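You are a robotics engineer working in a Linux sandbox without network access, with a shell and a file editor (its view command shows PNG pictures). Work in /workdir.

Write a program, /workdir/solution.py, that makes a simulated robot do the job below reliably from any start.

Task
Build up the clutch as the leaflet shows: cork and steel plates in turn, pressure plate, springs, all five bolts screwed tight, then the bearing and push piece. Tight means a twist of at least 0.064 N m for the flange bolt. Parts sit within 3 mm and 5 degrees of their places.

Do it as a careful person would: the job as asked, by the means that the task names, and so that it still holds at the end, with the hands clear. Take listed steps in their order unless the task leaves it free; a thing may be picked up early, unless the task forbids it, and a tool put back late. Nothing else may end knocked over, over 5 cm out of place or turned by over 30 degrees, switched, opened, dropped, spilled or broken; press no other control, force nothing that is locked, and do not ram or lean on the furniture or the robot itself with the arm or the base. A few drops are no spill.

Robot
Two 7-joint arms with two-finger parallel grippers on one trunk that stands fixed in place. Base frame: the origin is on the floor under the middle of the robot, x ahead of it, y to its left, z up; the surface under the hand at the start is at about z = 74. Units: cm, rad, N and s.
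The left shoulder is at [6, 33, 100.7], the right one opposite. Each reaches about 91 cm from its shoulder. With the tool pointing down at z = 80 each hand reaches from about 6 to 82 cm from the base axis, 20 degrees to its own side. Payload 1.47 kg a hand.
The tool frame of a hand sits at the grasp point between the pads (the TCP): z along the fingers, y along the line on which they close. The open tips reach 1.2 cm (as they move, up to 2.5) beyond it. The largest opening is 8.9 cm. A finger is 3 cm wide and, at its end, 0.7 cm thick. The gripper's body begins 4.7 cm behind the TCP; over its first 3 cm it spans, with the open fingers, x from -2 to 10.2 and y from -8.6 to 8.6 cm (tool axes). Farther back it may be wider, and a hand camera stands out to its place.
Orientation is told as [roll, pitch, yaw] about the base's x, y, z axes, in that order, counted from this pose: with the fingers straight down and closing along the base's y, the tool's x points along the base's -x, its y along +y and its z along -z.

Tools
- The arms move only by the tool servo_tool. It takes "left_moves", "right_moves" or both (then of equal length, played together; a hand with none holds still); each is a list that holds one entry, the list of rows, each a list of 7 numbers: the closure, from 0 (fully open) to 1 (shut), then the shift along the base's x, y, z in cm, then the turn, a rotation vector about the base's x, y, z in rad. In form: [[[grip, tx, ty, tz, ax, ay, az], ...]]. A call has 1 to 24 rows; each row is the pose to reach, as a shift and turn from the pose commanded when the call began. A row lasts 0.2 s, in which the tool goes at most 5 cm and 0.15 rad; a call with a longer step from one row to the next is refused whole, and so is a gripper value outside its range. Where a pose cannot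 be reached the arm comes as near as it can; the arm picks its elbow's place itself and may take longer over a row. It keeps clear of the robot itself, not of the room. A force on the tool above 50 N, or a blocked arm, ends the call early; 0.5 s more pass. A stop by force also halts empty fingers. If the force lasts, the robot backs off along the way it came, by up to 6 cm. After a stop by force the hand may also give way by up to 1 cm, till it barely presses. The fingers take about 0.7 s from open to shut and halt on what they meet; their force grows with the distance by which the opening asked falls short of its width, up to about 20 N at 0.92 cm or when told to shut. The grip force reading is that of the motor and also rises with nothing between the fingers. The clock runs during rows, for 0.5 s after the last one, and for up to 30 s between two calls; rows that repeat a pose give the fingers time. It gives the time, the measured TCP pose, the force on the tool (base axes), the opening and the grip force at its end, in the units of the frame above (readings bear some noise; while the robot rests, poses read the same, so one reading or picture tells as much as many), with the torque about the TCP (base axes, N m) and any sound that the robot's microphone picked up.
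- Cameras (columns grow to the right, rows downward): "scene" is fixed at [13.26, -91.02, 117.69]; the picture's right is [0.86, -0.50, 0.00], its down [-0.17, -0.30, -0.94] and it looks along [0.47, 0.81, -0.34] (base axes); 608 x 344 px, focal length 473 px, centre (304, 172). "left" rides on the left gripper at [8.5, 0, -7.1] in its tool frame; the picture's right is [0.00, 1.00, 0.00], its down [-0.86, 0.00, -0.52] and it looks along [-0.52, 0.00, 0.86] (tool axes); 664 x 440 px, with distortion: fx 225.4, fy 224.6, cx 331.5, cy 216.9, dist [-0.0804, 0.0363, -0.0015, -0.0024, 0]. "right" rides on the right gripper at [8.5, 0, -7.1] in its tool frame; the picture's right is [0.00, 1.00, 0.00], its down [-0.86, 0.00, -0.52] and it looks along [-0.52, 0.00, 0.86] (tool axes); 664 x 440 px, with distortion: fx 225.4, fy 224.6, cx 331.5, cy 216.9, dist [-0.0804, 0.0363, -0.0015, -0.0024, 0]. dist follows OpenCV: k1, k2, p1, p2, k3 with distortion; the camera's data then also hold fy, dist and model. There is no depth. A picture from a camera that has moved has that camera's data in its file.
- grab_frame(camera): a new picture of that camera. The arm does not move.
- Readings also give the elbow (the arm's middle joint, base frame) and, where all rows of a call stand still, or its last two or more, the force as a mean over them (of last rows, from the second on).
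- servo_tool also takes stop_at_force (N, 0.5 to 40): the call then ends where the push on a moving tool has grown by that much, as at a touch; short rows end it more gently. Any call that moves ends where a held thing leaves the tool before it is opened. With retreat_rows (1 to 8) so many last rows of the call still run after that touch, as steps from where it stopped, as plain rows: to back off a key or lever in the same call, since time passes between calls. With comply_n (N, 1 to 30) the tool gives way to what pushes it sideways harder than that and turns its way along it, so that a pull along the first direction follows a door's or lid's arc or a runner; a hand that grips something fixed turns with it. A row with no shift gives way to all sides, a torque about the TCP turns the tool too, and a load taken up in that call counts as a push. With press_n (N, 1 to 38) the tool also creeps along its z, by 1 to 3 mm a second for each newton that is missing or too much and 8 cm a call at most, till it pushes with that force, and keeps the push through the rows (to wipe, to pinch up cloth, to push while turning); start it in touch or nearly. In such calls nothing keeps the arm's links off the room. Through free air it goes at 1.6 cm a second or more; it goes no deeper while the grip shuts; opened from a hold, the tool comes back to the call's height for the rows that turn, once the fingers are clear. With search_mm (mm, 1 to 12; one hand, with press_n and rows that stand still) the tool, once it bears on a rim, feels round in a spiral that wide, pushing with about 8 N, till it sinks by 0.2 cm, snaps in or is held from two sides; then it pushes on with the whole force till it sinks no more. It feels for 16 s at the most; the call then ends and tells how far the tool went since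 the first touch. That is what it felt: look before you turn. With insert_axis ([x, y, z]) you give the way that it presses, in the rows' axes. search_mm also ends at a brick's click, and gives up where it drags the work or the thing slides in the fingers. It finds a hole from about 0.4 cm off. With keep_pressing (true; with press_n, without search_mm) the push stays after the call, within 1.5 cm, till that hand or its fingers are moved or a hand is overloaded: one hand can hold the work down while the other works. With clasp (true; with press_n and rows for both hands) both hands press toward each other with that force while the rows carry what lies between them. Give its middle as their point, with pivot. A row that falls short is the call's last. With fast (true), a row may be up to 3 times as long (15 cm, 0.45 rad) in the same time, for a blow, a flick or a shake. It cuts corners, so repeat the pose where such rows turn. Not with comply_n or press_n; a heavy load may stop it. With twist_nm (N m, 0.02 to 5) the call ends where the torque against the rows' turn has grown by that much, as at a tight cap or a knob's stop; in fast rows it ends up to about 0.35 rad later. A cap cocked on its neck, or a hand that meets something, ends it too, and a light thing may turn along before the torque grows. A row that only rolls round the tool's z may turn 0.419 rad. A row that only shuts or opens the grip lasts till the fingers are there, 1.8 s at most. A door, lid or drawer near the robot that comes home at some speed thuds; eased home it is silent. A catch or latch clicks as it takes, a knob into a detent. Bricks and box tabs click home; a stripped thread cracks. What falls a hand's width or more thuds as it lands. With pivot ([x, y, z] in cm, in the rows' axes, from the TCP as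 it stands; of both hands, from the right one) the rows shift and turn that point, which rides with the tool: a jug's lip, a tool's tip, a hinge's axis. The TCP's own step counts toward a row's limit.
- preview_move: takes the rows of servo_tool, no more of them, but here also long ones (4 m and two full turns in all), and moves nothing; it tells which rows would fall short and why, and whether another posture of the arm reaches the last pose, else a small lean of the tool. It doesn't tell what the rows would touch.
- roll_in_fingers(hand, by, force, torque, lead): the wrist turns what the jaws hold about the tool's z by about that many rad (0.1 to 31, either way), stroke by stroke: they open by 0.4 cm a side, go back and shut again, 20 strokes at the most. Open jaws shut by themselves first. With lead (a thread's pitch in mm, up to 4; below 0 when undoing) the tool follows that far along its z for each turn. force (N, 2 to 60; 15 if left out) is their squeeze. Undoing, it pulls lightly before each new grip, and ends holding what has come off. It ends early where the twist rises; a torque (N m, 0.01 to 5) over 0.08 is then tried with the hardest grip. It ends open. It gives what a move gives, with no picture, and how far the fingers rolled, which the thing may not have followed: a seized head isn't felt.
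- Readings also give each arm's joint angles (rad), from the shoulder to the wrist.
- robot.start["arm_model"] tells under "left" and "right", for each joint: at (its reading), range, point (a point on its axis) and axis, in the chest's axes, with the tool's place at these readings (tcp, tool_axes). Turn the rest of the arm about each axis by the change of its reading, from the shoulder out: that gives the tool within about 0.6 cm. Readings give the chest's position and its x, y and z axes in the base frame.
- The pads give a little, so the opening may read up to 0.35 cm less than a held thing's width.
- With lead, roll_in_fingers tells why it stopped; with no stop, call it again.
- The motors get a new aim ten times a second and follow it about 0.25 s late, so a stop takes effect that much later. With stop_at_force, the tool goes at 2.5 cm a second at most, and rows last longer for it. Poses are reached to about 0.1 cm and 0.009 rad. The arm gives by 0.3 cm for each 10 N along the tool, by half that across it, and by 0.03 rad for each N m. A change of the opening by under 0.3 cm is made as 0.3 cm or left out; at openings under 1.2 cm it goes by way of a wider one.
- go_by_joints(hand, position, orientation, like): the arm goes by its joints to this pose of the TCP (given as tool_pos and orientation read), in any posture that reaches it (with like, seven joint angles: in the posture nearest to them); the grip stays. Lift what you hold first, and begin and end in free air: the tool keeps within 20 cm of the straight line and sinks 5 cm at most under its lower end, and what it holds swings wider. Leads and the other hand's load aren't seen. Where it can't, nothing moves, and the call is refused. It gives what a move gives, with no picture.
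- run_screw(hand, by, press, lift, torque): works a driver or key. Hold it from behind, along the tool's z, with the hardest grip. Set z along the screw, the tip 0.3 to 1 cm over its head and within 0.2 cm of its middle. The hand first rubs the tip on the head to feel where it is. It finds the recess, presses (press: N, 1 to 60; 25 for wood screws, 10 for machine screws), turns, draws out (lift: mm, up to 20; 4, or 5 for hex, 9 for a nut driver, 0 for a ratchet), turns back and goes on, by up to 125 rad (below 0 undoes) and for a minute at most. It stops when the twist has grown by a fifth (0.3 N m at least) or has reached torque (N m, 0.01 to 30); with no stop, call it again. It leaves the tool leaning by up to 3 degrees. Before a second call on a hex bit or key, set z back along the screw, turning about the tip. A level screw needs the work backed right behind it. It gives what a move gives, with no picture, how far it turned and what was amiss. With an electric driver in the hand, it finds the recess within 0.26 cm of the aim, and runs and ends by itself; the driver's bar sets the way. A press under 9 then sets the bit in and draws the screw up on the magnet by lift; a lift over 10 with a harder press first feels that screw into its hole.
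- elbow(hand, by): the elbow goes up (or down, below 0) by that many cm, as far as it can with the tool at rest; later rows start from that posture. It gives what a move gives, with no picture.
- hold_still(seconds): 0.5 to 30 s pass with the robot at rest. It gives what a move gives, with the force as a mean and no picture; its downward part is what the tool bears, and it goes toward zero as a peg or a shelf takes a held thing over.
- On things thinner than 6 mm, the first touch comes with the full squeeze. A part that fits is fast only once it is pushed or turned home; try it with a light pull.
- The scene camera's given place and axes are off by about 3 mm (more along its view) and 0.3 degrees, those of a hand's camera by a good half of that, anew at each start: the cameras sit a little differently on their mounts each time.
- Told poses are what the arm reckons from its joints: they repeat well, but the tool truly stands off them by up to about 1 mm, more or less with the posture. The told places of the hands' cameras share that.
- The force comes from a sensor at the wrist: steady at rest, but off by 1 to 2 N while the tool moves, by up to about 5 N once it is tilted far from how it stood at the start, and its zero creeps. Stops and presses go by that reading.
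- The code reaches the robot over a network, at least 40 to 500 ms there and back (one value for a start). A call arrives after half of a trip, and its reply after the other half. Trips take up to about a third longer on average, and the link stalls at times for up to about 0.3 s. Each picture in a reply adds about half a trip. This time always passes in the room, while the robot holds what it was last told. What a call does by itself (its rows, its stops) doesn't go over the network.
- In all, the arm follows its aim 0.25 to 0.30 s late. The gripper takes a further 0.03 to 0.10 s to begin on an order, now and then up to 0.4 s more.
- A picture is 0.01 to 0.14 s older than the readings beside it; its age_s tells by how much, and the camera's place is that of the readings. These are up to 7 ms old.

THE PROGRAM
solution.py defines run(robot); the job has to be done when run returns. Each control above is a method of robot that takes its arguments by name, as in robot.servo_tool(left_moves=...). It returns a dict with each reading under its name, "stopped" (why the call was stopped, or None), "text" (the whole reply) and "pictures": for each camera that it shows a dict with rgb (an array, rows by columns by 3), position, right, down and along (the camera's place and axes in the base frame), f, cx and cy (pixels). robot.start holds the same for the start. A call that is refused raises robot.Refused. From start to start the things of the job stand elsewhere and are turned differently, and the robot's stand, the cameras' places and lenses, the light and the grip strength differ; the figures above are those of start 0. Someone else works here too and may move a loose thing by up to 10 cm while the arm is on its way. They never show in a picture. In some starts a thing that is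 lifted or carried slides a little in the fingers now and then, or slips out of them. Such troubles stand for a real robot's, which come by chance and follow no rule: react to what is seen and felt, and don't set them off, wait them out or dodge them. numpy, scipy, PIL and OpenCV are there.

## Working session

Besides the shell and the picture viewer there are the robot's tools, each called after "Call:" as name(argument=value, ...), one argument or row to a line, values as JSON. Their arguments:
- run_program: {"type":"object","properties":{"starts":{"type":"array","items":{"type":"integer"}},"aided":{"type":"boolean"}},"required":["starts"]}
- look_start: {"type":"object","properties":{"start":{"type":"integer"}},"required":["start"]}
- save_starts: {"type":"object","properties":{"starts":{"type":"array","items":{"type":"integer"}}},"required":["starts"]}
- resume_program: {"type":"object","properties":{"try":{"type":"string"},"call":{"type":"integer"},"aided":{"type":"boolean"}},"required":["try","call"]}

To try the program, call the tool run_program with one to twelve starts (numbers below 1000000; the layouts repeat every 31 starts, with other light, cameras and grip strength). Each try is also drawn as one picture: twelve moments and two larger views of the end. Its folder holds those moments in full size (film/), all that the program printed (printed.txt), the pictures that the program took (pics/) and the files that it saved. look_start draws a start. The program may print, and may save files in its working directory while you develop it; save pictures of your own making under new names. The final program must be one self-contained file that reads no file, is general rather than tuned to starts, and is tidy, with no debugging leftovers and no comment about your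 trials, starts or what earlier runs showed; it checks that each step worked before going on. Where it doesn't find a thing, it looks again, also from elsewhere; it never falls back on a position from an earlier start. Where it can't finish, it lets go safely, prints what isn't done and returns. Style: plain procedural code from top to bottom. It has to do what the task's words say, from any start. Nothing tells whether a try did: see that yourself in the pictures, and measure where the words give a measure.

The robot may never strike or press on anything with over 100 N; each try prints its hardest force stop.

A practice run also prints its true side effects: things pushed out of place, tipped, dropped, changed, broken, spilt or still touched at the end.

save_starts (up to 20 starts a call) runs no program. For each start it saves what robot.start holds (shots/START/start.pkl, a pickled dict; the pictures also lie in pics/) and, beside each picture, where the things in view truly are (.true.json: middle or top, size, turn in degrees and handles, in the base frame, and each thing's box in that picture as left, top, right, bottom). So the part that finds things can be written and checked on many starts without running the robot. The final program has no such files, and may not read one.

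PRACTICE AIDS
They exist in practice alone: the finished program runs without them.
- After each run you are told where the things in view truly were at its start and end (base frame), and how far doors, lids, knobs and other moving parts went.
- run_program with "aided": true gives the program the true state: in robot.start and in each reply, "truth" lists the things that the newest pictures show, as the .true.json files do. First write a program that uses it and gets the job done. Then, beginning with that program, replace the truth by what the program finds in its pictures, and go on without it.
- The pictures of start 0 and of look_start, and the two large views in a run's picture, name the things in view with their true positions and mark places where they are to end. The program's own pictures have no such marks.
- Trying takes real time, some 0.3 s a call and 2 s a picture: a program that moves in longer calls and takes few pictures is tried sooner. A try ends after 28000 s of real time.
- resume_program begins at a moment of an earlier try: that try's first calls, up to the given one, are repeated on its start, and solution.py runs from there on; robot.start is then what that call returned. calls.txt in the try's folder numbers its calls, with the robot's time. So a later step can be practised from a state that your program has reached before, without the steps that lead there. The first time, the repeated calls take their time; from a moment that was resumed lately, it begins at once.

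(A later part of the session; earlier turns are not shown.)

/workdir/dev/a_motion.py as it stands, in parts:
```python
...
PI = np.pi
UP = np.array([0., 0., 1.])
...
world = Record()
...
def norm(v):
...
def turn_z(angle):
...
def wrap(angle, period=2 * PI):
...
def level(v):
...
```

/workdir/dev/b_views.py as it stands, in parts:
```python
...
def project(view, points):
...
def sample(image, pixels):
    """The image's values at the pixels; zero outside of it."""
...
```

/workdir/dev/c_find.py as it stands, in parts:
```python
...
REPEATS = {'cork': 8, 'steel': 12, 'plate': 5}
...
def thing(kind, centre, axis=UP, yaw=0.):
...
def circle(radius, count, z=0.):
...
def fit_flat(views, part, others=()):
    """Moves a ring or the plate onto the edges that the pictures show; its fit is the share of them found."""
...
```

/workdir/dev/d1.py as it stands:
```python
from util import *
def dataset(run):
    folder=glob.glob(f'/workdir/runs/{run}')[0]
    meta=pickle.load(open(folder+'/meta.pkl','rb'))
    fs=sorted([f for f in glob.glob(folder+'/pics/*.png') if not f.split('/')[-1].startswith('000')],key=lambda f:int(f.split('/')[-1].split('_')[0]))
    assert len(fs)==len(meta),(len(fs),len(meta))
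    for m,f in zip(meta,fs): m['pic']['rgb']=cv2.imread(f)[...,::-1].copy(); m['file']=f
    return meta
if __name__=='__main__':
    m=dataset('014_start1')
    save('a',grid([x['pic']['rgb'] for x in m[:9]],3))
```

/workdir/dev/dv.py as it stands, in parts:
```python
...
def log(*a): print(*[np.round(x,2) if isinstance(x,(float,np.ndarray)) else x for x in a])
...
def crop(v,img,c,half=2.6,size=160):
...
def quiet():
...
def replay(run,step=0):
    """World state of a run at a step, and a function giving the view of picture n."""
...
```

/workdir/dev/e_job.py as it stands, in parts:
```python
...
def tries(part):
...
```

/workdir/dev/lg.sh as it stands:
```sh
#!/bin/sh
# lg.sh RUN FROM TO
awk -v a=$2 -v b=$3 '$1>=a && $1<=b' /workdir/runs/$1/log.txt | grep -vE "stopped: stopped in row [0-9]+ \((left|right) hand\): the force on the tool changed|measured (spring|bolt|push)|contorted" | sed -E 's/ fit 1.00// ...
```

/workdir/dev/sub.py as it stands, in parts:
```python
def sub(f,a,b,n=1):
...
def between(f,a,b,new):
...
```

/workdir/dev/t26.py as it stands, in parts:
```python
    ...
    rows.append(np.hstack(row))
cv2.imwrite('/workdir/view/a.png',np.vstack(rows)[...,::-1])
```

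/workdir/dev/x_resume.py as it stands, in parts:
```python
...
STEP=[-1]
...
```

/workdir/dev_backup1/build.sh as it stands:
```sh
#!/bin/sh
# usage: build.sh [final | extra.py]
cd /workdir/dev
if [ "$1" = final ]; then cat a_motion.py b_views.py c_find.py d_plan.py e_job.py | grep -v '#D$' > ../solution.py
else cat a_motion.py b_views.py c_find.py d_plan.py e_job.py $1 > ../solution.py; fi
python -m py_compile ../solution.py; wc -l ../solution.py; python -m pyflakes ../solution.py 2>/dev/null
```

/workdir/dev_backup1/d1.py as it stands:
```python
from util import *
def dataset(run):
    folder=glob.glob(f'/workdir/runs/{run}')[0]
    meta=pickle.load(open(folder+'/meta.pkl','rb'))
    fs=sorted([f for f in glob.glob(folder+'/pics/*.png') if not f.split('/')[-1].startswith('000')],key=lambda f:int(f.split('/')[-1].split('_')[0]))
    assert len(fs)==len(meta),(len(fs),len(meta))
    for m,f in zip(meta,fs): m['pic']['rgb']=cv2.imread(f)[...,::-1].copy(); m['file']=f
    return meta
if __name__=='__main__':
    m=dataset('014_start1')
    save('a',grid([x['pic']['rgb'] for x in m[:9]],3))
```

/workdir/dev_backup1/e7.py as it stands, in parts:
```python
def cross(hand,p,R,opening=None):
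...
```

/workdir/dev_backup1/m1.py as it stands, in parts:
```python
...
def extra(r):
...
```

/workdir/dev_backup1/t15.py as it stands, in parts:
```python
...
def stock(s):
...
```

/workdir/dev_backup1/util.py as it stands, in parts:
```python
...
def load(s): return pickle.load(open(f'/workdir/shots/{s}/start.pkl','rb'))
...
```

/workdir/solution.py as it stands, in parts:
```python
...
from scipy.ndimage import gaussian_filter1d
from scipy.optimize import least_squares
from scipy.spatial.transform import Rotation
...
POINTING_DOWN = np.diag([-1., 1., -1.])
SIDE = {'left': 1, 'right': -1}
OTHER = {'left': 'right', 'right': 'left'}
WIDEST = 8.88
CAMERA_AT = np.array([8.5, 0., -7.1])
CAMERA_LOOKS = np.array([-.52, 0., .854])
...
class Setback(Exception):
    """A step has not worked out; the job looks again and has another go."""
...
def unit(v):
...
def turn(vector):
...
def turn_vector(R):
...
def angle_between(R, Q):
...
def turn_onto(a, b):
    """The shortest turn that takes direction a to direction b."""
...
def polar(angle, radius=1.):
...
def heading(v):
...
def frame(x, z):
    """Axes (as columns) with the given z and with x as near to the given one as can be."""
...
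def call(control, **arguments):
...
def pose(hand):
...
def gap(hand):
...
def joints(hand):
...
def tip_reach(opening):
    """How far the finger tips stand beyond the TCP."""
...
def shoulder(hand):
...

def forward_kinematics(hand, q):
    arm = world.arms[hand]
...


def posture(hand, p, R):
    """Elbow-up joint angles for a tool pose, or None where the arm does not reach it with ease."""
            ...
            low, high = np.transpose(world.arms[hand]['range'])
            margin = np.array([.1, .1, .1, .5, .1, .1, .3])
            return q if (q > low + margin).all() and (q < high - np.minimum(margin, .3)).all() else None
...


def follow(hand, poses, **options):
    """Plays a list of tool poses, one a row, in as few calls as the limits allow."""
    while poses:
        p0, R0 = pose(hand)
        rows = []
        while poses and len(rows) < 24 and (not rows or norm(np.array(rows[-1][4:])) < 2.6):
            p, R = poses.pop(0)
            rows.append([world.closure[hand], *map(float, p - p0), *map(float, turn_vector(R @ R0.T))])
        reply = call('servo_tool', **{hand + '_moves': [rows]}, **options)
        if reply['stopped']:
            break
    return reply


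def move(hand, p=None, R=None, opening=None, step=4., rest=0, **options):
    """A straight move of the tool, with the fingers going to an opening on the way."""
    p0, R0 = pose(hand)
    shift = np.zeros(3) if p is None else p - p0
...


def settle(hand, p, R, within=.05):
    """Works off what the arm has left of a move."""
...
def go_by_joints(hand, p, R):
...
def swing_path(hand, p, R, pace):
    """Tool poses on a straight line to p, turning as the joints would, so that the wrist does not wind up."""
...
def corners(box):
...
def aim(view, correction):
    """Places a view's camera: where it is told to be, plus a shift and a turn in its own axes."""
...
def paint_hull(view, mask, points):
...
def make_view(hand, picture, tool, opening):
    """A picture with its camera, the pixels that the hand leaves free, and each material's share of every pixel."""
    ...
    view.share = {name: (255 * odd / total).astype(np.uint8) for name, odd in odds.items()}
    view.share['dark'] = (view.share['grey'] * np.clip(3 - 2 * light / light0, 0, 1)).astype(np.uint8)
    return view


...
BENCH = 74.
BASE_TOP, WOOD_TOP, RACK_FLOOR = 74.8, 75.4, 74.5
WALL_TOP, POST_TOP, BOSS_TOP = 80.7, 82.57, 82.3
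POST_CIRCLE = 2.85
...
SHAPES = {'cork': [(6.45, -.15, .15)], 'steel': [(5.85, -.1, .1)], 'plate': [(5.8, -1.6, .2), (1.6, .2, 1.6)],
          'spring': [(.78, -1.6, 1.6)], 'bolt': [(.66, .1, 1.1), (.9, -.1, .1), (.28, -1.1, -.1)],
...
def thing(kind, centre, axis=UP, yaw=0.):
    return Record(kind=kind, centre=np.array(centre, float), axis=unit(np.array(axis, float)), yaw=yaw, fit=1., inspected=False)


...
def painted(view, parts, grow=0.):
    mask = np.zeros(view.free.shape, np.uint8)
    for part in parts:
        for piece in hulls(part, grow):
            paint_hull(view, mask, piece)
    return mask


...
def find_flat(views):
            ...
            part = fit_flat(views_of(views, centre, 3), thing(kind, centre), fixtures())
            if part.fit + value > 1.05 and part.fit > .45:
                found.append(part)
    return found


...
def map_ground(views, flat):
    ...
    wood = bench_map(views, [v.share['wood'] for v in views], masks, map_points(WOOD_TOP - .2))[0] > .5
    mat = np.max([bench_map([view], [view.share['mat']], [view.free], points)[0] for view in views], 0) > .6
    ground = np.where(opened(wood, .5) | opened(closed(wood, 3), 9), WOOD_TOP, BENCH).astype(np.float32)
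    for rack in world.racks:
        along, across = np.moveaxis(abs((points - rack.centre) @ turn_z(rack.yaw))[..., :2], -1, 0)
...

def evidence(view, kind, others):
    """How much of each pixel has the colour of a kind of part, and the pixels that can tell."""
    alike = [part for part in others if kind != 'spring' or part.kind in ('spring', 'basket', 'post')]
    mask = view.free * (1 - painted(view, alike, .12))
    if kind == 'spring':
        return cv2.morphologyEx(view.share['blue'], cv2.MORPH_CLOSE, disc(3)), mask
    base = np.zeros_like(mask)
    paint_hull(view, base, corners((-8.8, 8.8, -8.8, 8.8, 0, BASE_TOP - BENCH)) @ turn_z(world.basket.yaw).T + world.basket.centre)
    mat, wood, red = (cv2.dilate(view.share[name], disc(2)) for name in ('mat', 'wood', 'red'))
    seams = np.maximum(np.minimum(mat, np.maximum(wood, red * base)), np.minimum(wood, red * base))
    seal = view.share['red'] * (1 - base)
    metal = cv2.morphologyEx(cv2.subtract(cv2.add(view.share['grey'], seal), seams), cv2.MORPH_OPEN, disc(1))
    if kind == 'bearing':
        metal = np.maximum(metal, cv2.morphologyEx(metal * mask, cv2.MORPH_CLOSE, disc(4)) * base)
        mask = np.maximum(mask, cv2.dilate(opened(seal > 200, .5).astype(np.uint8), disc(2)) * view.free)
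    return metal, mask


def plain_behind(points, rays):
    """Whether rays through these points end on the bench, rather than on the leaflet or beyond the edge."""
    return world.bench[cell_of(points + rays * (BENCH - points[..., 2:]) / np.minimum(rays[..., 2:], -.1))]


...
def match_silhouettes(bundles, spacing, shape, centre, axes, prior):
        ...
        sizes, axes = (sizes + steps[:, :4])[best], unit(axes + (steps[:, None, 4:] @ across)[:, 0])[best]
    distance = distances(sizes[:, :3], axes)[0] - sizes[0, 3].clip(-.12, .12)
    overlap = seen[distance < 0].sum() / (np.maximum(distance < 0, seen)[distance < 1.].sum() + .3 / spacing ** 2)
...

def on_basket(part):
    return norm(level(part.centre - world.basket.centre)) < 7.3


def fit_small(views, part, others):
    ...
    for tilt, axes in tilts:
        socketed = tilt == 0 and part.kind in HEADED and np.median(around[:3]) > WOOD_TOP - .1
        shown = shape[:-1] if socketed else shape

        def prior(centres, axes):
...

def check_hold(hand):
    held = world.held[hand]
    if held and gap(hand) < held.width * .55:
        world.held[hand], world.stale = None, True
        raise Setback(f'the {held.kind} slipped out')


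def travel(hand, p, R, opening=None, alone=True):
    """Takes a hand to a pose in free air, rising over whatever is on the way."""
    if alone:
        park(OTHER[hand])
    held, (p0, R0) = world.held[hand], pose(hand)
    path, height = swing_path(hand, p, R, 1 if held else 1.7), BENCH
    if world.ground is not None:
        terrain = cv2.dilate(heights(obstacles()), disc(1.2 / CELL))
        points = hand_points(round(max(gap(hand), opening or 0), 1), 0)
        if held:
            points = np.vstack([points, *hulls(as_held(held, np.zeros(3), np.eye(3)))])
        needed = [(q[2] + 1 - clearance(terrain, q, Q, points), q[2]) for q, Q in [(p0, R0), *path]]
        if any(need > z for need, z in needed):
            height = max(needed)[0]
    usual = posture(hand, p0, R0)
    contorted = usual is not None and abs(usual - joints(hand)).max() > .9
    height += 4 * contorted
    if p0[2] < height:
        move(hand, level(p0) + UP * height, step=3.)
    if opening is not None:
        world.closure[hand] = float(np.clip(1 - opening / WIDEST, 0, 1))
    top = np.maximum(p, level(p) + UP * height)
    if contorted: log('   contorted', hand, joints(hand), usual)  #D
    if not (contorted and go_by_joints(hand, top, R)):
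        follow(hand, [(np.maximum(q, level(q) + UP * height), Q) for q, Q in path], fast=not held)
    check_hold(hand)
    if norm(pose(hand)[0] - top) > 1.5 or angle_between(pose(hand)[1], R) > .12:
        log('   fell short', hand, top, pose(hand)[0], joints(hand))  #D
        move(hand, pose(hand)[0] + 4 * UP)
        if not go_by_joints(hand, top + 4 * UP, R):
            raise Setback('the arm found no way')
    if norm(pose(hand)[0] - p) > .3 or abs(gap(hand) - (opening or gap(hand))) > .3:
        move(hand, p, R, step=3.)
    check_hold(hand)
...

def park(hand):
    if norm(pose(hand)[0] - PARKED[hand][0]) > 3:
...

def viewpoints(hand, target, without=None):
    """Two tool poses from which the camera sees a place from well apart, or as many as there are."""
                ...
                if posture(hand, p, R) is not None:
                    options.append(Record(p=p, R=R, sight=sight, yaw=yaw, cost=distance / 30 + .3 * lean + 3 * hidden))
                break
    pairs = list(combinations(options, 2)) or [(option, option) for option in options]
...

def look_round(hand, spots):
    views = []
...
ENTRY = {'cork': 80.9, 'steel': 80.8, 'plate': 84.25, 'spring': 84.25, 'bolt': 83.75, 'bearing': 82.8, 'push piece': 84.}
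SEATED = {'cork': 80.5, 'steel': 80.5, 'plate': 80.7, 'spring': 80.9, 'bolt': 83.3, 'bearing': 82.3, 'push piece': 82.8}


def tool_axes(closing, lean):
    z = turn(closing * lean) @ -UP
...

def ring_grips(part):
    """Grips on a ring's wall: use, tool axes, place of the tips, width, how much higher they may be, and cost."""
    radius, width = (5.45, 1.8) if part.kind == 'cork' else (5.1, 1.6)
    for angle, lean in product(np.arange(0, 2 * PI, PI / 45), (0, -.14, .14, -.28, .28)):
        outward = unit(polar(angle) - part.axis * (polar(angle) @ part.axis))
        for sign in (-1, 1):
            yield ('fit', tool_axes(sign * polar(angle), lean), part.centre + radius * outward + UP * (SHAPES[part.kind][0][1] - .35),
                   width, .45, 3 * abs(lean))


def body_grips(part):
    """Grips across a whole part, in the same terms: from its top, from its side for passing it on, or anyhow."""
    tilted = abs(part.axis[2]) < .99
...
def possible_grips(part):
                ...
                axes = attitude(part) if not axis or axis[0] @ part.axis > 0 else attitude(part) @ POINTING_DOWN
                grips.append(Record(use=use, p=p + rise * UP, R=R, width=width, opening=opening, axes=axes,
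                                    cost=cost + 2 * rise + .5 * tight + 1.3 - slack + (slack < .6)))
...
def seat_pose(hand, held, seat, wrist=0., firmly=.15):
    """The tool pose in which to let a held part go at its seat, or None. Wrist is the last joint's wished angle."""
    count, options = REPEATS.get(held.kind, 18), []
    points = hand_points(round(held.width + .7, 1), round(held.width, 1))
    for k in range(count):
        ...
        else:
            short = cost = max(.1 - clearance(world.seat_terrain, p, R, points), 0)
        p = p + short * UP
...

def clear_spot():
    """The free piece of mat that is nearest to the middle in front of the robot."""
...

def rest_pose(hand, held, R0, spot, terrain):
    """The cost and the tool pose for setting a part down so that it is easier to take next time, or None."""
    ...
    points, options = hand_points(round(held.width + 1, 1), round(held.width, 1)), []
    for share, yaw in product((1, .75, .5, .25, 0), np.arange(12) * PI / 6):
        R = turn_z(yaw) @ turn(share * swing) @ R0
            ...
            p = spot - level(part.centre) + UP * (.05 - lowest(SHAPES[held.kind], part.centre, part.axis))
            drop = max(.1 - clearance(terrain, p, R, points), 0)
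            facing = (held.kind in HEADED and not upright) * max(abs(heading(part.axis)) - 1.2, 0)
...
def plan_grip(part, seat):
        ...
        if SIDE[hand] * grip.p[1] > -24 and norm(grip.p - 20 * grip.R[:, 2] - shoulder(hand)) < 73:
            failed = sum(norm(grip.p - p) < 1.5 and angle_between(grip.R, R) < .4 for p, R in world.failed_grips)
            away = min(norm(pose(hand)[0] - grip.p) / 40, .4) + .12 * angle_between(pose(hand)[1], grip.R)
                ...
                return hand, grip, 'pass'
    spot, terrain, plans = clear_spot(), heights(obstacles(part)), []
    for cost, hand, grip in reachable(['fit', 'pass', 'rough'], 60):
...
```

```bash
cd /workdir/dev
./lg.sh 020_start1 425 465; ./lg.sh 020_start11 376 388 200;  ./lg.sh 020_start11 436 470;  ./lg.sh 020_start12 422 448; ./lg.sh 020_start2 346 358 200
cat > t27.py <<'E'
from dv import *
import re
rows=[]
for run,pics in (('020_start11',(15,17,23,24,77)),('020_start12',(22,23,44,45,54))):
    view=replay(run,0); row=[]
    for n in pics:
        v=view(n); row.append(crop(v,v.rgb,world.basket.centre+6*UP,7.5,300))
    rows.append(np.hstack(row))
cv2.imwrite('/workdir/view/a.png',np.vstack(rows)[...,::-1])
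E
python t27.py
```

```text
425  shut short 0.0 gap 1.6 of 1.6 [-0.01 -0.0 0.03] [0.0 0.2 -0.3]
427   expected steel [50.55 -35.57 78.92] tilt 0 yaw 8 pic 50 TRUTH [0.35 0.07 0.08] yaw -78 tilt 0
427   measured steel [50.88 -35.57 78.95] tilt 0 yaw 12 fit 0.91 pic 50 TRUTH [0.02 0.07 0.05] yaw -78 tilt 0
441  set down steel [40.96 -8.74 74.12] [0.0 0.0 1.0]
441 FLAT ON MAT steel
441 TRY steel [40.96 -8.74 74.12] 0
445  hover steel [40.9 -8.93 74.09] tilt 0 yaw 132 fit 0.83 pic 51 TRUTH [0.0 0.13 0.01] yaw 42 tilt 0
445  grip right fit seat lean 0.00 cost 0.8 open 2.9 [36.57 -11.64 76.58]
450  shut short 0.0 gap 0.0 of 1.6 [0.07 0.1 -0.04] [0.0 0.4 -0.8]
453 SETBACK the grip on the steel failed
455  hover steel [40.82 -8.69 74.07] tilt 0 yaw 135 fit 0.81 pic 52 TRUTH [0.08 0.09 0.03] yaw 45 tilt 0
455  grip right fit seat lean 0.00 cost 0.8 open 2.9 [37.68 -12.71 76.58]
460  shut short 0.0 gap 0.0 of 1.6 [-0.06 -0.02 0.06] [0.0 0.2 -0.7]
462 SETBACK the grip on the steel failed
462 TRY steel [40.82 -8.69 74.07] 2
464  hover steel [40.84 -8.65 74.08] tilt 0 yaw 134 fit 0.78 pic 53 TRUTH [0.06 0.05 0.02] yaw 45 tilt 0
464  grip right fit seat lean 0.00 cost 0.8 open 2.9 [39.26 -13.5 76.58]
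376 RING cork pic 49 [0.19 0.1 79.1] dyaw 0.03 tilt 0
376  done cork [56.41 -15.1 79.0] tilt 0 yaw 0 pic 50 TRUTH [0.19 0.1 0.1] yaw -45 tilt 0
376 == STEP 5 steel
385    fell short right [71.21 -57.74 100.31] [69.42 -57.12 100.25] [-0.36 1.0 0.01 0.42 -0.02 1.72 -0.33]
386    REFUSED go_by_joints right [71.21 -57.74 104.31]
386 SETBACK the arm found no way
386 TRY steel [71.74 -52.67 75.44] 1
443  set down steel [42.89 15.0 74.15] [-0.0 0.01 1.0]
443 FLAT ON MAT steel
443 TRY steel [42.89 15.0 74.15] 0
445  hover steel [42.67 14.85 74.14] tilt 5 yaw -15 fit 0.43 pic 56 TRUTH [0.43 0.25 0.76] yaw -45 tilt 9
445 SETBACK the steel has moved
468 SURVEY pla[71 -34] ste[43 15] cor[51 6] spr[69 -6] spr[63 -47] spr[78 -19] spr[82 17] spr[40 -9] bol[61 -25] bol[69 -23] bol[46 -7] bol[69 -19] be
468 TRY steel [43.04 15.03 74.87] 1
429  set down steel [42.24 -7.72 74.16] [0.01 -0.0 1.0]
429 FLAT ON MAT steel
429 TRY steel [42.24 -7.72 74.16] 0
435  hover steel [42.31 -7.68 74.44] tilt 4 yaw -7 fit 0.85 pic 49 TRUTH [0.09 -0.12 0.06] yaw -37 tilt 4
435  grip right fit seat lean 0.00 cost 0.0 open 2.9 [44.21 -2.95 76.68]
441  shut short 0.0 gap 1.6 of 1.6 [-0.01 -0.05 0.09] [0.4 0.3 0.4]
443   expected steel [42.3 -7.67 77.94] tilt 4 yaw -7 pic 50 TRUTH [0.2 0.07 -0.04] yaw -37 tilt 4
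443   measured steel [42.39 -7.48 77.92] tilt 4 yaw -7 fit 0.84 pic 50 TRUTH [0.11 -0.12 -0.02] yaw -37 tilt 4
346  hover steel [40.34 0.65 74.01] tilt 0 yaw -69 fit 0.81 pic 36 TRUTH [0.16 0.15 0.09] yaw -130 tilt 0
346 SETBACK there is no room to grip the steel
346 SETBACK no such camera
346 TRY steel [40.34 0.65 74.01] 2
346 SETBACK there is no room to grip the steel
346 TRY steel [71.28 -54.94 75.47] 3
355    fell short right [72.51 -59.89 94.3] [71.3 -57.53 94.32] [-0.3 1.11 -0.28 0.4 0.25 1.64 -0.68]
356    REFUSED go_by_joints right [72.51 -59.89 98.3]
356 SETBACK the arm found no way
356 TRY steel [53.92 -56.67 75.48] 3
```

View /workdir/view/a.png

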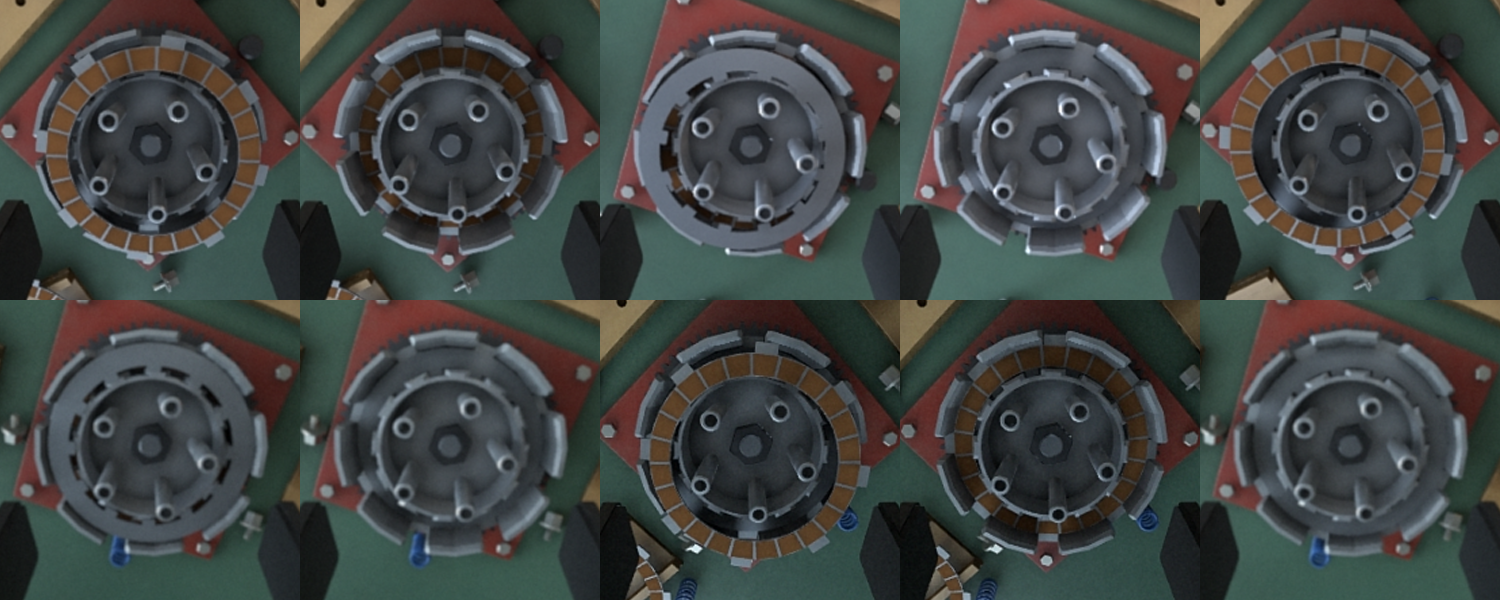

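```bash
cd /workdir/dev; cat > t28.py <<'E'
from dv import *
import re
quiet()
for s in (1,11,12):
    run='020_start%d'%s; view=replay(run,0)
    for l in open(f'/workdir/runs/{run}/log.txt'):
        m=re.search(r'RING (\w+) pic (\d+) \[(.*?)\] dyaw (\S+) tilt (\d+)',l)
        if not m: continue
        kind,n,c=m[1],int(m[2]),np.array(eval(m[3])); v=view(n); B=world.basket
        p=fit_flat([v],thing(kind,level(B.centre)+UP*(80.85 if kind=='cork' else 80.3)))
        e=p.centre-level(B.centre)-c; dy=np.degrees(wrap(p.yaw-B.yaw,2*PI/REPEATS[kind]))-float(m[4])
        slots=circle(6.15,8,79.7)@turn_z(B.yaw).T+level(B.centre)
        far=np.argsort(-norm(slots-v.origin))[:3]
        g=[sample(v.share['grey'],project(v,slots[k]+circle(.15,6))).mean()/255 for k in far]
        print(s,n,kind,'HUNG' if c[2]>80 else '    ','%.1f fit %.2f z %.1f tilt %d'%(c[2],p.fit,p.centre[2],np.degrees(np.arccos(p.axis[2]))),*((e[:2],'%.1f'%dy) if c[2]>80 else ()),np.round(g,1) if kind=='steel' else '')
E
python t28.py | sort -k3,4 | cut -c1-90
```

```text
1 17 cork      78.1 fit 0.46 z 80.8 tilt 2 
11 17 cork      78.1 fit 0.48 z 80.7 tilt 2 
12 16 cork      78.1 fit 0.49 z 80.7 tilt 2 
1 31 cork      78.6 fit 0.51 z 80.9 tilt 2 
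11 32 cork      78.6 fit 0.47 z 81.1 tilt 2 
12 31 cork      78.6 fit 0.52 z 81.0 tilt 1 
11 49 cork      79.1 fit 0.49 z 80.9 tilt 2 
12 45 cork      79.1 fit 0.54 z 80.9 tilt 1 
11 78 cork      79.5 fit 0.47 z 81.2 tilt 3 
12 65 cork      79.5 fit 0.44 z 81.1 tilt 1 
1 15 cork HUNG 80.8 fit 0.84 z 80.8 tilt 3 [ 0.  -0.1] -0.1 
1 16 cork HUNG 80.8 fit 0.81 z 80.8 tilt 2 [0.04 0.  ] 0.6 
1 30 cork HUNG 80.8 fit 0.78 z 80.8 tilt 0 [-0.05  0.02] -0.0 
1 44 cork HUNG 80.8 fit 0.83 z 80.8 tilt 0 [-0.1  0. ] 0.0 
1 45 cork HUNG 80.8 fit 0.79 z 80.8 tilt 0 [-0.12 -0.05] -0.4 
1 46 cork HUNG 80.8 fit 0.88 z 80.8 tilt 0 [-0.02  0.  ] -0.4 
1 47 cork HUNG 80.8 fit 0.84 z 80.8 tilt 1 [-0.11 -0.03] -0.2 
11 15 cork HUNG 80.8 fit 0.83 z 80.9 tilt 0 [-0.09 -0.13] 0.3 
11 16 cork HUNG 80.8 fit 0.78 z 80.8 tilt 0 [-0.06 -0.1 ] -0.3 
11 30 cork HUNG 80.8 fit 0.81 z 80.8 tilt 3 [-0.06 -0.1 ] -0.6 
11 31 cork HUNG 80.8 fit 0.84 z 80.7 tilt 1 [-0.15 -0.14] -0.4 
11 47 cork HUNG 80.8 fit 0.89 z 80.8 tilt 0 [-0.09 -0.1 ] -0.2 
11 48 cork HUNG 80.8 fit 0.85 z 80.8 tilt 1 [-0.07 -0.15] 0.1 
11 77 cork HUNG 80.8 fit 0.84 z 80.8 tilt 3 [-0.08 -0.12] -0.7 
12 15 cork HUNG 80.8 fit 0.93 z 80.7 tilt 3 [-0.07  0.11] 0.4 
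12 29 cork HUNG 80.8 fit 0.89 z 80.8 tilt 0 [-0.06  0.13] 0.1 
12 30 cork HUNG 80.8 fit 0.89 z 80.8 tilt 0 [-0.12  0.13] 0.0 
12 44 cork HUNG 80.8 fit 0.89 z 80.7 tilt 5 [-0.    0.08] 0.5 
12 64 cork HUNG 80.8 fit 0.78 z 80.8 tilt 2 [-0.04  0.09] -0.2 
1 24 steel      78.4 fit 0.52 z 80.7 tilt 7 [0.  0.  0.1]
11 24 steel      78.4 fit 0.46 z 80.7 tilt 3 [0.  0.  0.3]
12 23 steel      78.4 fit 0.43 z 80.8 tilt 8 [0.  0.  0.2]
1 38 steel      78.8 fit 0.52 z 79.9 tilt 8 [0.  0.  0.3]
11 41 steel      78.8 fit 0.44 z 80.5 tilt 1 [0.  0.  0.4]
12 38 steel      78.8 fit 0.46 z 80.2 tilt 3 [0.  0.  0.9]
11 67 steel      79.3 fit 0.55 z 80.1 tilt 6 [0.3 0.6 0.4]
12 54 steel      79.3 fit 0.53 z 80.0 tilt 5 [0.3 0.3 0.9]
1 23 steel HUNG 80.2 fit 0.95 z 80.2 tilt 1 [-0.07 -0.04] 0.4 [0.7 0.7 0.5]
1 37 steel HUNG 80.3 fit 0.93 z 80.2 tilt 0 [-0.05 -0.04] 0.1 [0.8 0.8 0.5]
11 23 steel HUNG 80.5 fit 0.96 z 80.5 tilt 3 [-0.13 -0.13] -0.0 [1.  0.7 1. ]
11 39 steel HUNG 80.5 fit 0.90 z 80.5 tilt 3 [-0.15 -0.1 ] 0.1 [1.  0.1 1. ]
11 40 steel HUNG 80.3 fit 0.93 z 80.3 tilt 0 [-0.14 -0.06] -0.4 [0.6 0.6 0.5]
11 66 steel HUNG 80.3 fit 0.92 z 80.3 tilt 0 [-0.08 -0.07] -0.2 [0.5 0.6 0.5]
12 22 steel HUNG 80.3 fit 0.82 z 80.2 tilt 0 [0.01 0.1 ] -0.1 [0.1 0.3 0.3]
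12 37 steel HUNG 80.3 fit 0.92 z 80.3 tilt 0 [-0.07  0.08] 0.4 [0.4 0.3 0.5]
12 53 steel HUNG 80.3 fit 0.89 z 80.2 tilt 0 [-0.03  0.07] -0.5 [0.4 0.6 0.5]
```

```bash
cd /workdir/dev; rm -rf ../dev_backup2; cp -r . ../dev_backup2; cat sub.py; python - <<'E'
from util import load
s=load(0); print(s['arm_model']['left']['range'])
E
grep -h "fell short" ../runs/018*/log.txt ../runs/020*/log.txt | sed -E 's/.*\] \[([^]]*)\]$/\1/' | awk -F', ' '{print $4}' | sort | uniq -c | sort -k2 -n | head -20 | tr '\n' ';'; echo; grep -h "  rim" ../runs/018_start{2,6,7,8,9,10}/log.txt ../runs/017*/log.txt | awk '{printf $3" "}'; echo; grep -h "shut short" ../runs/018*/log.txt | awk '{print $8, $6}' | sort | uniq -c | awk '{a[$2]=a[$2]" "$3"x"$1} END{for(k in a)print k":"a[k]}' | sort | cut -c1-250
```

```text
def sub(f,a,b,n=1):
    s=open(f).read(); assert s.count(a)>=1,(f,a); open(f,'w').write(s.replace(a,b) if n==0 else s.replace(a,b,n))
def between(f,a,b,new):
    s=open(f).read(); i=s.index(a); j=s.index(b,i+1) if b else len(s); open(f,'w').write(s[:i]+new+s[j:])
A,B,C,D,J='a_motion.py','b_views.py','c_find.py','d_plan.py','e_job.py'
[[-3.05433, 3.05433], [-2.02458, 2.05949], [-3.05433, 3.05433], [-0.05236, 3.15905], [-3.05433, 3.05433], [-1.65806, 3.10669], [-3.05433, 3.05433]]
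      2 0.32;      1 0.33;      1 0.35;      2 0.38;      2 0.39;      3 0.4;      4 0.41;      2 0.42;      1 0.44;
-0.04 -0.08 0.09 0.02 0.03 -0.09 -0.03 -0.1 -0.07 0.0 -0.05 -0.04 0.04 0.05 -0.05 -0.13 -0.07 -0.12 0.14 -0.07 -0.1 -0.11 -0.12 -0.17 -0.0 
0.6: 0.55x14 0.57x4 0.58x15
1.2: 0.0x1 1.19x4 1.2x3 1.21x4 1.22x1 1.32x1 1.39x1
1.5: 1.43x7 1.44x8 1.45x18 1.47x4 1.48x1 1.51x7 1.52x5 1.53x2 1.55x6 1.56x10 1.57x4
1.6: 1.44x1 1.45x3 1.55x1 1.56x5 1.57x2 1.58x2 1.59x7 1.6x6 1.61x8
1.8: 1.19x1 1.43x2 1.44x2 1.45x3 1.72x1 1.73x1 1.76x1 1.81x1 1.84x1 1.92x1 1.93x1 1.95x2 1.96x3 1.98x2 2.0x10 2.01x1 2.02x3 2.03x1 2.04x1 2.05x4 3.12x7 3.17x9
1.9: 1.51x1
2.3: 1.71x1
2.4: 2.3x1 2.31x1
2.5: 2.51x1 2.52x1 2.56x1 2.57x1 2.6x1
2.9: 1.43x1
3.1: 3.07x2 3.08x2 3.1x1 3.12x3 3.19x1
```

```bash
cd /workdir/dev; cat > p1.py <<'E'
from sub import *
sub(A,"from scipy.optimize import least_squares","from scipy.optimize import least_squares, linear_sum_assignment")
sub(A,"margin = np.array([.1, .1, .1, .5, .1, .1, .3])","margin = np.array([.1, .1, .1, .6, .1, .1, .3])")
between(A,"def follow(","def move(",'''def follow(hand, poses, **options):
    """Plays a list of tool poses, one a row or more if it is far, in as few calls as the limits allow."""
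    longest = 3 if options.get('fast') else 1
    while True:
        (p0, R0), rows = pose(hand), []
        p, R = p0, R0
        while poses and len(rows) < 24 and angle_between(R, R0) < 2.6:
            shift, swing = poses[0][0] - p, turn_vector(poses[0][1] @ R.T)
            count = np.ceil(max(norm(shift) / 4.8, norm(swing) / .135, 1e-6) / longest)
            p, R, poses = p + shift / count, turn(swing / count) @ R, poses[int(count == 1):]
            rows.append([world.closure[hand], *map(float, p - p0), *map(float, turn_vector(R @ R0.T))])
        reply = call('servo_tool', **{hand + '_moves': [rows]}, **options)
        if reply['stopped'] or not poses or norm(pose(hand)[0] - p) > 3 or angle_between(pose(hand)[1], R) > .3:
            return reply


''')
sub(A,'''def forward_kinematics''','''def straight_down(hand, place):
    """Tool axes that point down, with the camera on the side away from the shoulder."""
    return turn_z(heading(place - shoulder(hand)) + PI) @ POINTING_DOWN


def forward_kinematics''')
between(D,"def check_hold(","def park(",'''def check_hold(hand):
    held = world.held[hand]
    if held and gap(hand) < held.width * .55:
        world.held[hand] = None
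        raise Setback(f'the {held.kind} slipped out')


def safe_heights(hand, path, opening):
    """How high the tool has to be at each pose of a path to pass over what is on the bench."""
    line = np.array([p for p, _ in path])
    if world.ground is None:
        return line[:, 2]
    terrain = cv2.dilate(heights(obstacles()), disc(1.2 / CELL))
    points = hand_points(round(opening, 1), 0)
    if world.held[hand]:
        points = np.vstack([points, *hulls(as_held(world.held[hand], np.zeros(3), np.eye(3)))])
    needed = np.array([p[2] + 1 - clearance(terrain, p, R, points) for p, R in path])
    way = np.cumsum([0] + [norm(level(q - p)) + 10 * angle_between(R, Q) for (p, R), (q, Q) in zip(path, path[1:])])
    return np.maximum(line[:, 2], (needed - 1.2 * np.maximum(abs(way[:, None] - way) - 5, 0)).max(1))


def sweep(hand, p, R, opening):
    """Goes up, over and to just above a pose. False if the arm falls short of it."""
    held, (p0, R0) = world.held[hand], pose(hand)
    path = [(p0, R0), *swing_path(hand, p, R, 1 if held else 1.7)]
    safe = safe_heights(hand, path, max(gap(hand), opening))
    usual = posture(hand, p0, R0)
    contorted = usual is not None and abs(usual - joints(hand)).max() > .9
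    path = [(level(q) + UP * (safe.max() + 4 if contorted else z), Q) for (q, Q), z in zip(path, safe)]
    if path[0][0][2] > p0[2] + .2:
        move(hand, path[0][0], step=3.)
        check_hold(hand)
    if not held:
        world.closure[hand] = 1 - opening / WIDEST
    if contorted: log('   contorted', hand, joints(hand), usual)  #D
    if not (contorted and go_by_joints(hand, *path[-1])):
        follow(hand, path[1:], fast=not held)
    check_hold(hand)
    return norm(pose(hand)[0] - path[-1][0]) < 1.5 and angle_between(pose(hand)[1], R) < .12


def travel(hand, p, R, opening=None, alone=True):
    """Takes a hand to a pose in free air, rising over whatever is on the way."""
    if alone:
        park(OTHER[hand])
    opening = gap(hand) if opening is None else opening
    if not sweep(hand, p, R, opening):
        log('   fell short', hand, p, pose(hand)[0], joints(hand))  #D
        near = np.array([42., 20. * SIDE[hand], 100.])
        move(hand, pose(hand)[0] + 4 * UP - 3 * unit(level(pose(hand)[0] - shoulder(hand))))
        go_by_joints(hand, near, straight_down(hand, near))
        if not sweep(hand, p, R, opening):
            raise Setback('the arm found no way')
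    if norm(pose(hand)[0] - p) > .3 or abs(gap(hand) - opening) > .3:
        move(hand, p, R, step=3.)
    check_hold(hand)
    if norm(pose(hand)[0] - p) > .6:
        raise Setback('the hand did not get there')


''')
sub(D,"cost=distance / 30 + .3 * lean + 3 * hidden))","cost=distance / 30 + .3 * lean + 3 * hidden\n                                          + .4 * np.sin(1.5 * yaw) * np.sin(2 * tries(target))))")
sub(D,'''def viewpoints(''','''def tries(place):
    """How often picking something up has come to nothing here."""
    return sum(norm(level(place - other)) < 2 for other in world.tried_at)


def viewpoints(''')
sub(D,'''def look_round(''','''def showing_place(hand, R):
    """A place of the tool, close to the basket, where its camera sees the held part against plain mat."""
    held, terrain = world.held[hand], heights(obstacles())
    busy = np.where(world.free_mat & (terrain == BENCH), 0, np.maximum(terrain, BENCH + .6))
    padded, sight, options = cv2.dilate(terrain, disc(1.2 / CELL)), R @ unit(held.centre - CAMERA_AT), []
    for centre in np.vstack([circle(radius, 18, 12.5) for radius in (9.5, 12, 15, 19)]) + world.basket.centre:
        lines = centre + np.r_[circle(2.4, 10), circle(1.2, 6)][:, None] + np.linspace(0, -12.5 / sight[2], 30)[:, None] * sight
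        p = centre - R @ held.centre
        if clearance(padded, p, R, hand_points(3., 0)) > 1.2:
            cost = 40 * (lines[..., 2] < busy[cell_of(lines)]).any(1).mean() + norm(centre - world.basket.centre) + .5 * norm(p - pose(hand)[0])
            options.append((cost, len(options), p))
    return next((p for *_, p in sorted(options) if reaches(hand, p, R, 3)), None)


def look_round(''')
between(D,"def ring_grips(","def body_grips(",'''def ring_grips(part):
    """Grips on a ring's wall: use, tool axes, place of the tips, width, how much higher they may be, and cost."""
    radius, width = (5.45, 1.8) if part.kind == 'cork' else (5.1, 1.6)
    tilt = turn_onto(UP, part.axis) if part.axis[2] < .99 else np.eye(3)
    for angle, lean, sign in product(np.arange(0, 2 * PI, PI / 45), (0, -.14, .14, -.28, .28), (-1, 1)):
        R = tilt @ tool_axes(sign * polar(angle), lean)
        tips = part.centre + turn_onto(UP, part.axis) @ (polar(angle, radius) + UP * (SHAPES[part.kind][0][1] - .35))
        if R[2, 2] < -.65:
            yield 'fit', R, tips, width, .6, 3 * abs(lean) + abs(R[2, 1])


''')
sub(D,"width=width, opening=opening, axes=axes,","width=width, opening=opening, axes=axes, rise=rise,")
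sub(D,"failed = sum(norm(grip.p - p) < 1.5 and angle_between(grip.R, R) < .4 for p, R in world.failed_grips)",
 "failed = sum(norm(grip.p - p) < 3 and angle_between(grip.R, R) < .6 for p, R in world.failed_grips)")
sub(D,"for share, yaw in product((1, .75, .5, .25, 0), np.arange(12) * PI / 6):","for share, yaw in product((1, .75, .5, .25, 0), np.arange(13) * 2 * PI / 13 + .2):")
between(D,"def clear_spot(","def rest_pose(",'''def clear_spot(kind):
    """The piece of mat with room for a part that is nearest to the middle in front of the robot."""
    room = cv2.distanceTransform((world.free_mat & (heights(obstacles()) == BENCH)).astype(np.uint8), cv2.DIST_L2, 5) * CELL
    points, needed = map_points(BENCH), 5.5 if kind in SMALL else 7.5
    return points[np.unravel_index((norm(points - [42, 0, BENCH]) + 5 * np.maximum(needed - room, 0)).argmin(), room.shape)]


''')
sub(D,"spot, terrain, plans = clear_spot(),","spot, terrain, plans = clear_spot(part.kind),")

# ---- finding
sub(C,"yaw=yaw, fit=1., inspected=False)","yaw=yaw, fit=1., rivals={})")
sub(C,'''            if part.fit + value > 1.05 and part.fit > .45:
                found.append(part)
    return found
''','''            if part.fit + value > 1.05 and part.fit > .55 and abs(part.centre[1] - world.basket.centre[1]) < 62:
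                found.append(part)
    return found


def resting_poses(kind, terrain):
    """For a grid of places on the bench, the middle and the axis that a flat thing would have if it came to rest there."""
    axes = np.vstack([UP, *(circle(np.sin(tilt), 16, np.cos(tilt)) for tilt in (.07, .14, .22, .31, .41, .52, .64, .78))])
    underside = np.r_[circle(5.7, 32, -.5), circle(3.4, 16, -1.6)] if kind == 'plate' else circle(5.3, 48, SHAPES[kind][0][1])
    padded, (rows, columns) = np.pad(terrain, 30, mode='edge'), terrain.shape
    levels = []
    for axis in axes:
        points = underside @ turn_onto(UP, axis).T
        cells = np.round(points[:, :2] / CELL).astype(int) + 30
        levels.append(np.max([padded[i:i + rows:2, j:j + columns:2] - np.float32(z) for (i, j), z in zip(cells, points[:, 2])], 0))
    return map_points(0)[::2, ::2] + UP * np.min(levels, 0)[..., None], axes[np.argmin(levels, 0)]


def find_fallen(views, kind, known):
    """A ring or the plate that lies anyhow, on other things or on the basket, or None."""
    centres, axes = resting_poses(kind, heights(fixtures() + known))
    x = unit(np.cross([0, 1, 0], axes))
    spokes = x[..., None, :] * circle(1, 24)[:, :1] + np.cross(axes, x)[..., None, :] * circle(1, 24)[:, 1:2]
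    total, count = np.zeros(centres.shape[:2]), np.zeros(centres.shape[:2]) + 12
    for view in views:
        near = norm(centres - view.origin) < 1.5 * (view.origin[2] - BENCH)
        inner, wall, outer = (project(view, centres[near, None] + radius * spokes[near]) for radius in (4., 5.3, 6.5))
        contrast = [norm(sample(view.rgb, wall) - sample(view.rgb, side)) for side in ((outer,) if kind == 'plate' else (inner, outer))]
        colour = sample(view.share['grey'], wall) + (kind == 'cork') * sample(view.share['wood'], wall)
        seen = sample(view.free * (1 - painted(view, known)), wall)
        total[near] += (seen * colour / 255 * np.minimum(np.min(contrast, 0) / 25 + .2, 1)).sum(1)
        count[near] += sample(view.free, wall).sum(1)
    seeds = peaks(total / count * (centres[..., 2] < POST_TOP + 3), np.dstack([centres]), .2, 1.6, 8)
    seeds = [thing(kind, p, axes[tuple(k // 2 for k in cell_of(p))]) for _, p in seeds] + [thing(kind, world.basket.centre + UP * 6.7)]
    found = [fit_flat(views_of(views, seed.centre, 3), seed) for seed in seeds]
    found = [part for part in found if part.fit > .6 and all(norm(part.centre - other.centre) > 1.5 for other in known)]
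    return max(found, key=lambda part: part.fit, default=None)
''')
sub(C,"np.dstack([centres])","centres")
sub(C,'''    mat = np.max([bench_map([view], [view.share['mat']], [view.free], points)[0] for view in views], 0) > .6
''','''    shares, counts = zip(*(bench_map([view], [view.share['mat']], [view.free], points) for view in views))
    world.mat = mat = (np.max(shares, 0) > .6) | world.mat & (np.sum(counts, 0) < 2)
''')
sub(C,'''    ground = np.where(opened(wood, .5) | opened(closed(wood, 3), 9), WOOD_TOP, BENCH).astype(np.float32)
''','''    boards = opened(closed(wood, 3), 9)
    ground = np.where(opened(wood, .5) | boards, WOOD_TOP, BENCH).astype(np.float32)
    outlines = cv2.findContours(cv2.erode((boards & ~closed(mat, 1)).astype(np.uint8), disc(.75 / CELL)), cv2.RETR_EXTERNAL, cv2.CHAIN_APPROX_NONE)[0]
    world.boards = [map_points(WOOD_TOP)[line[:, 0, 1], line[:, 0, 0]] for line in outlines if cv2.contourArea(line) * CELL ** 2 > 100]
''')
between(C,"def evidence(","def plain_behind(",'''def evidence(view, kind, others):
    """How much of each pixel has the colour of a kind of part, and the pixels that can tell."""
    alike = [part for part in others if kind != 'spring' or part.kind in ('spring', 'basket', 'post', 'plate')]
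    mask = view.free * (1 - painted(view, alike, .12))
    if kind == 'spring':
        return cv2.morphologyEx(view.share['blue'], cv2.MORPH_CLOSE, disc(3)), mask
    base, board = np.zeros_like(mask), np.zeros_like(mask)
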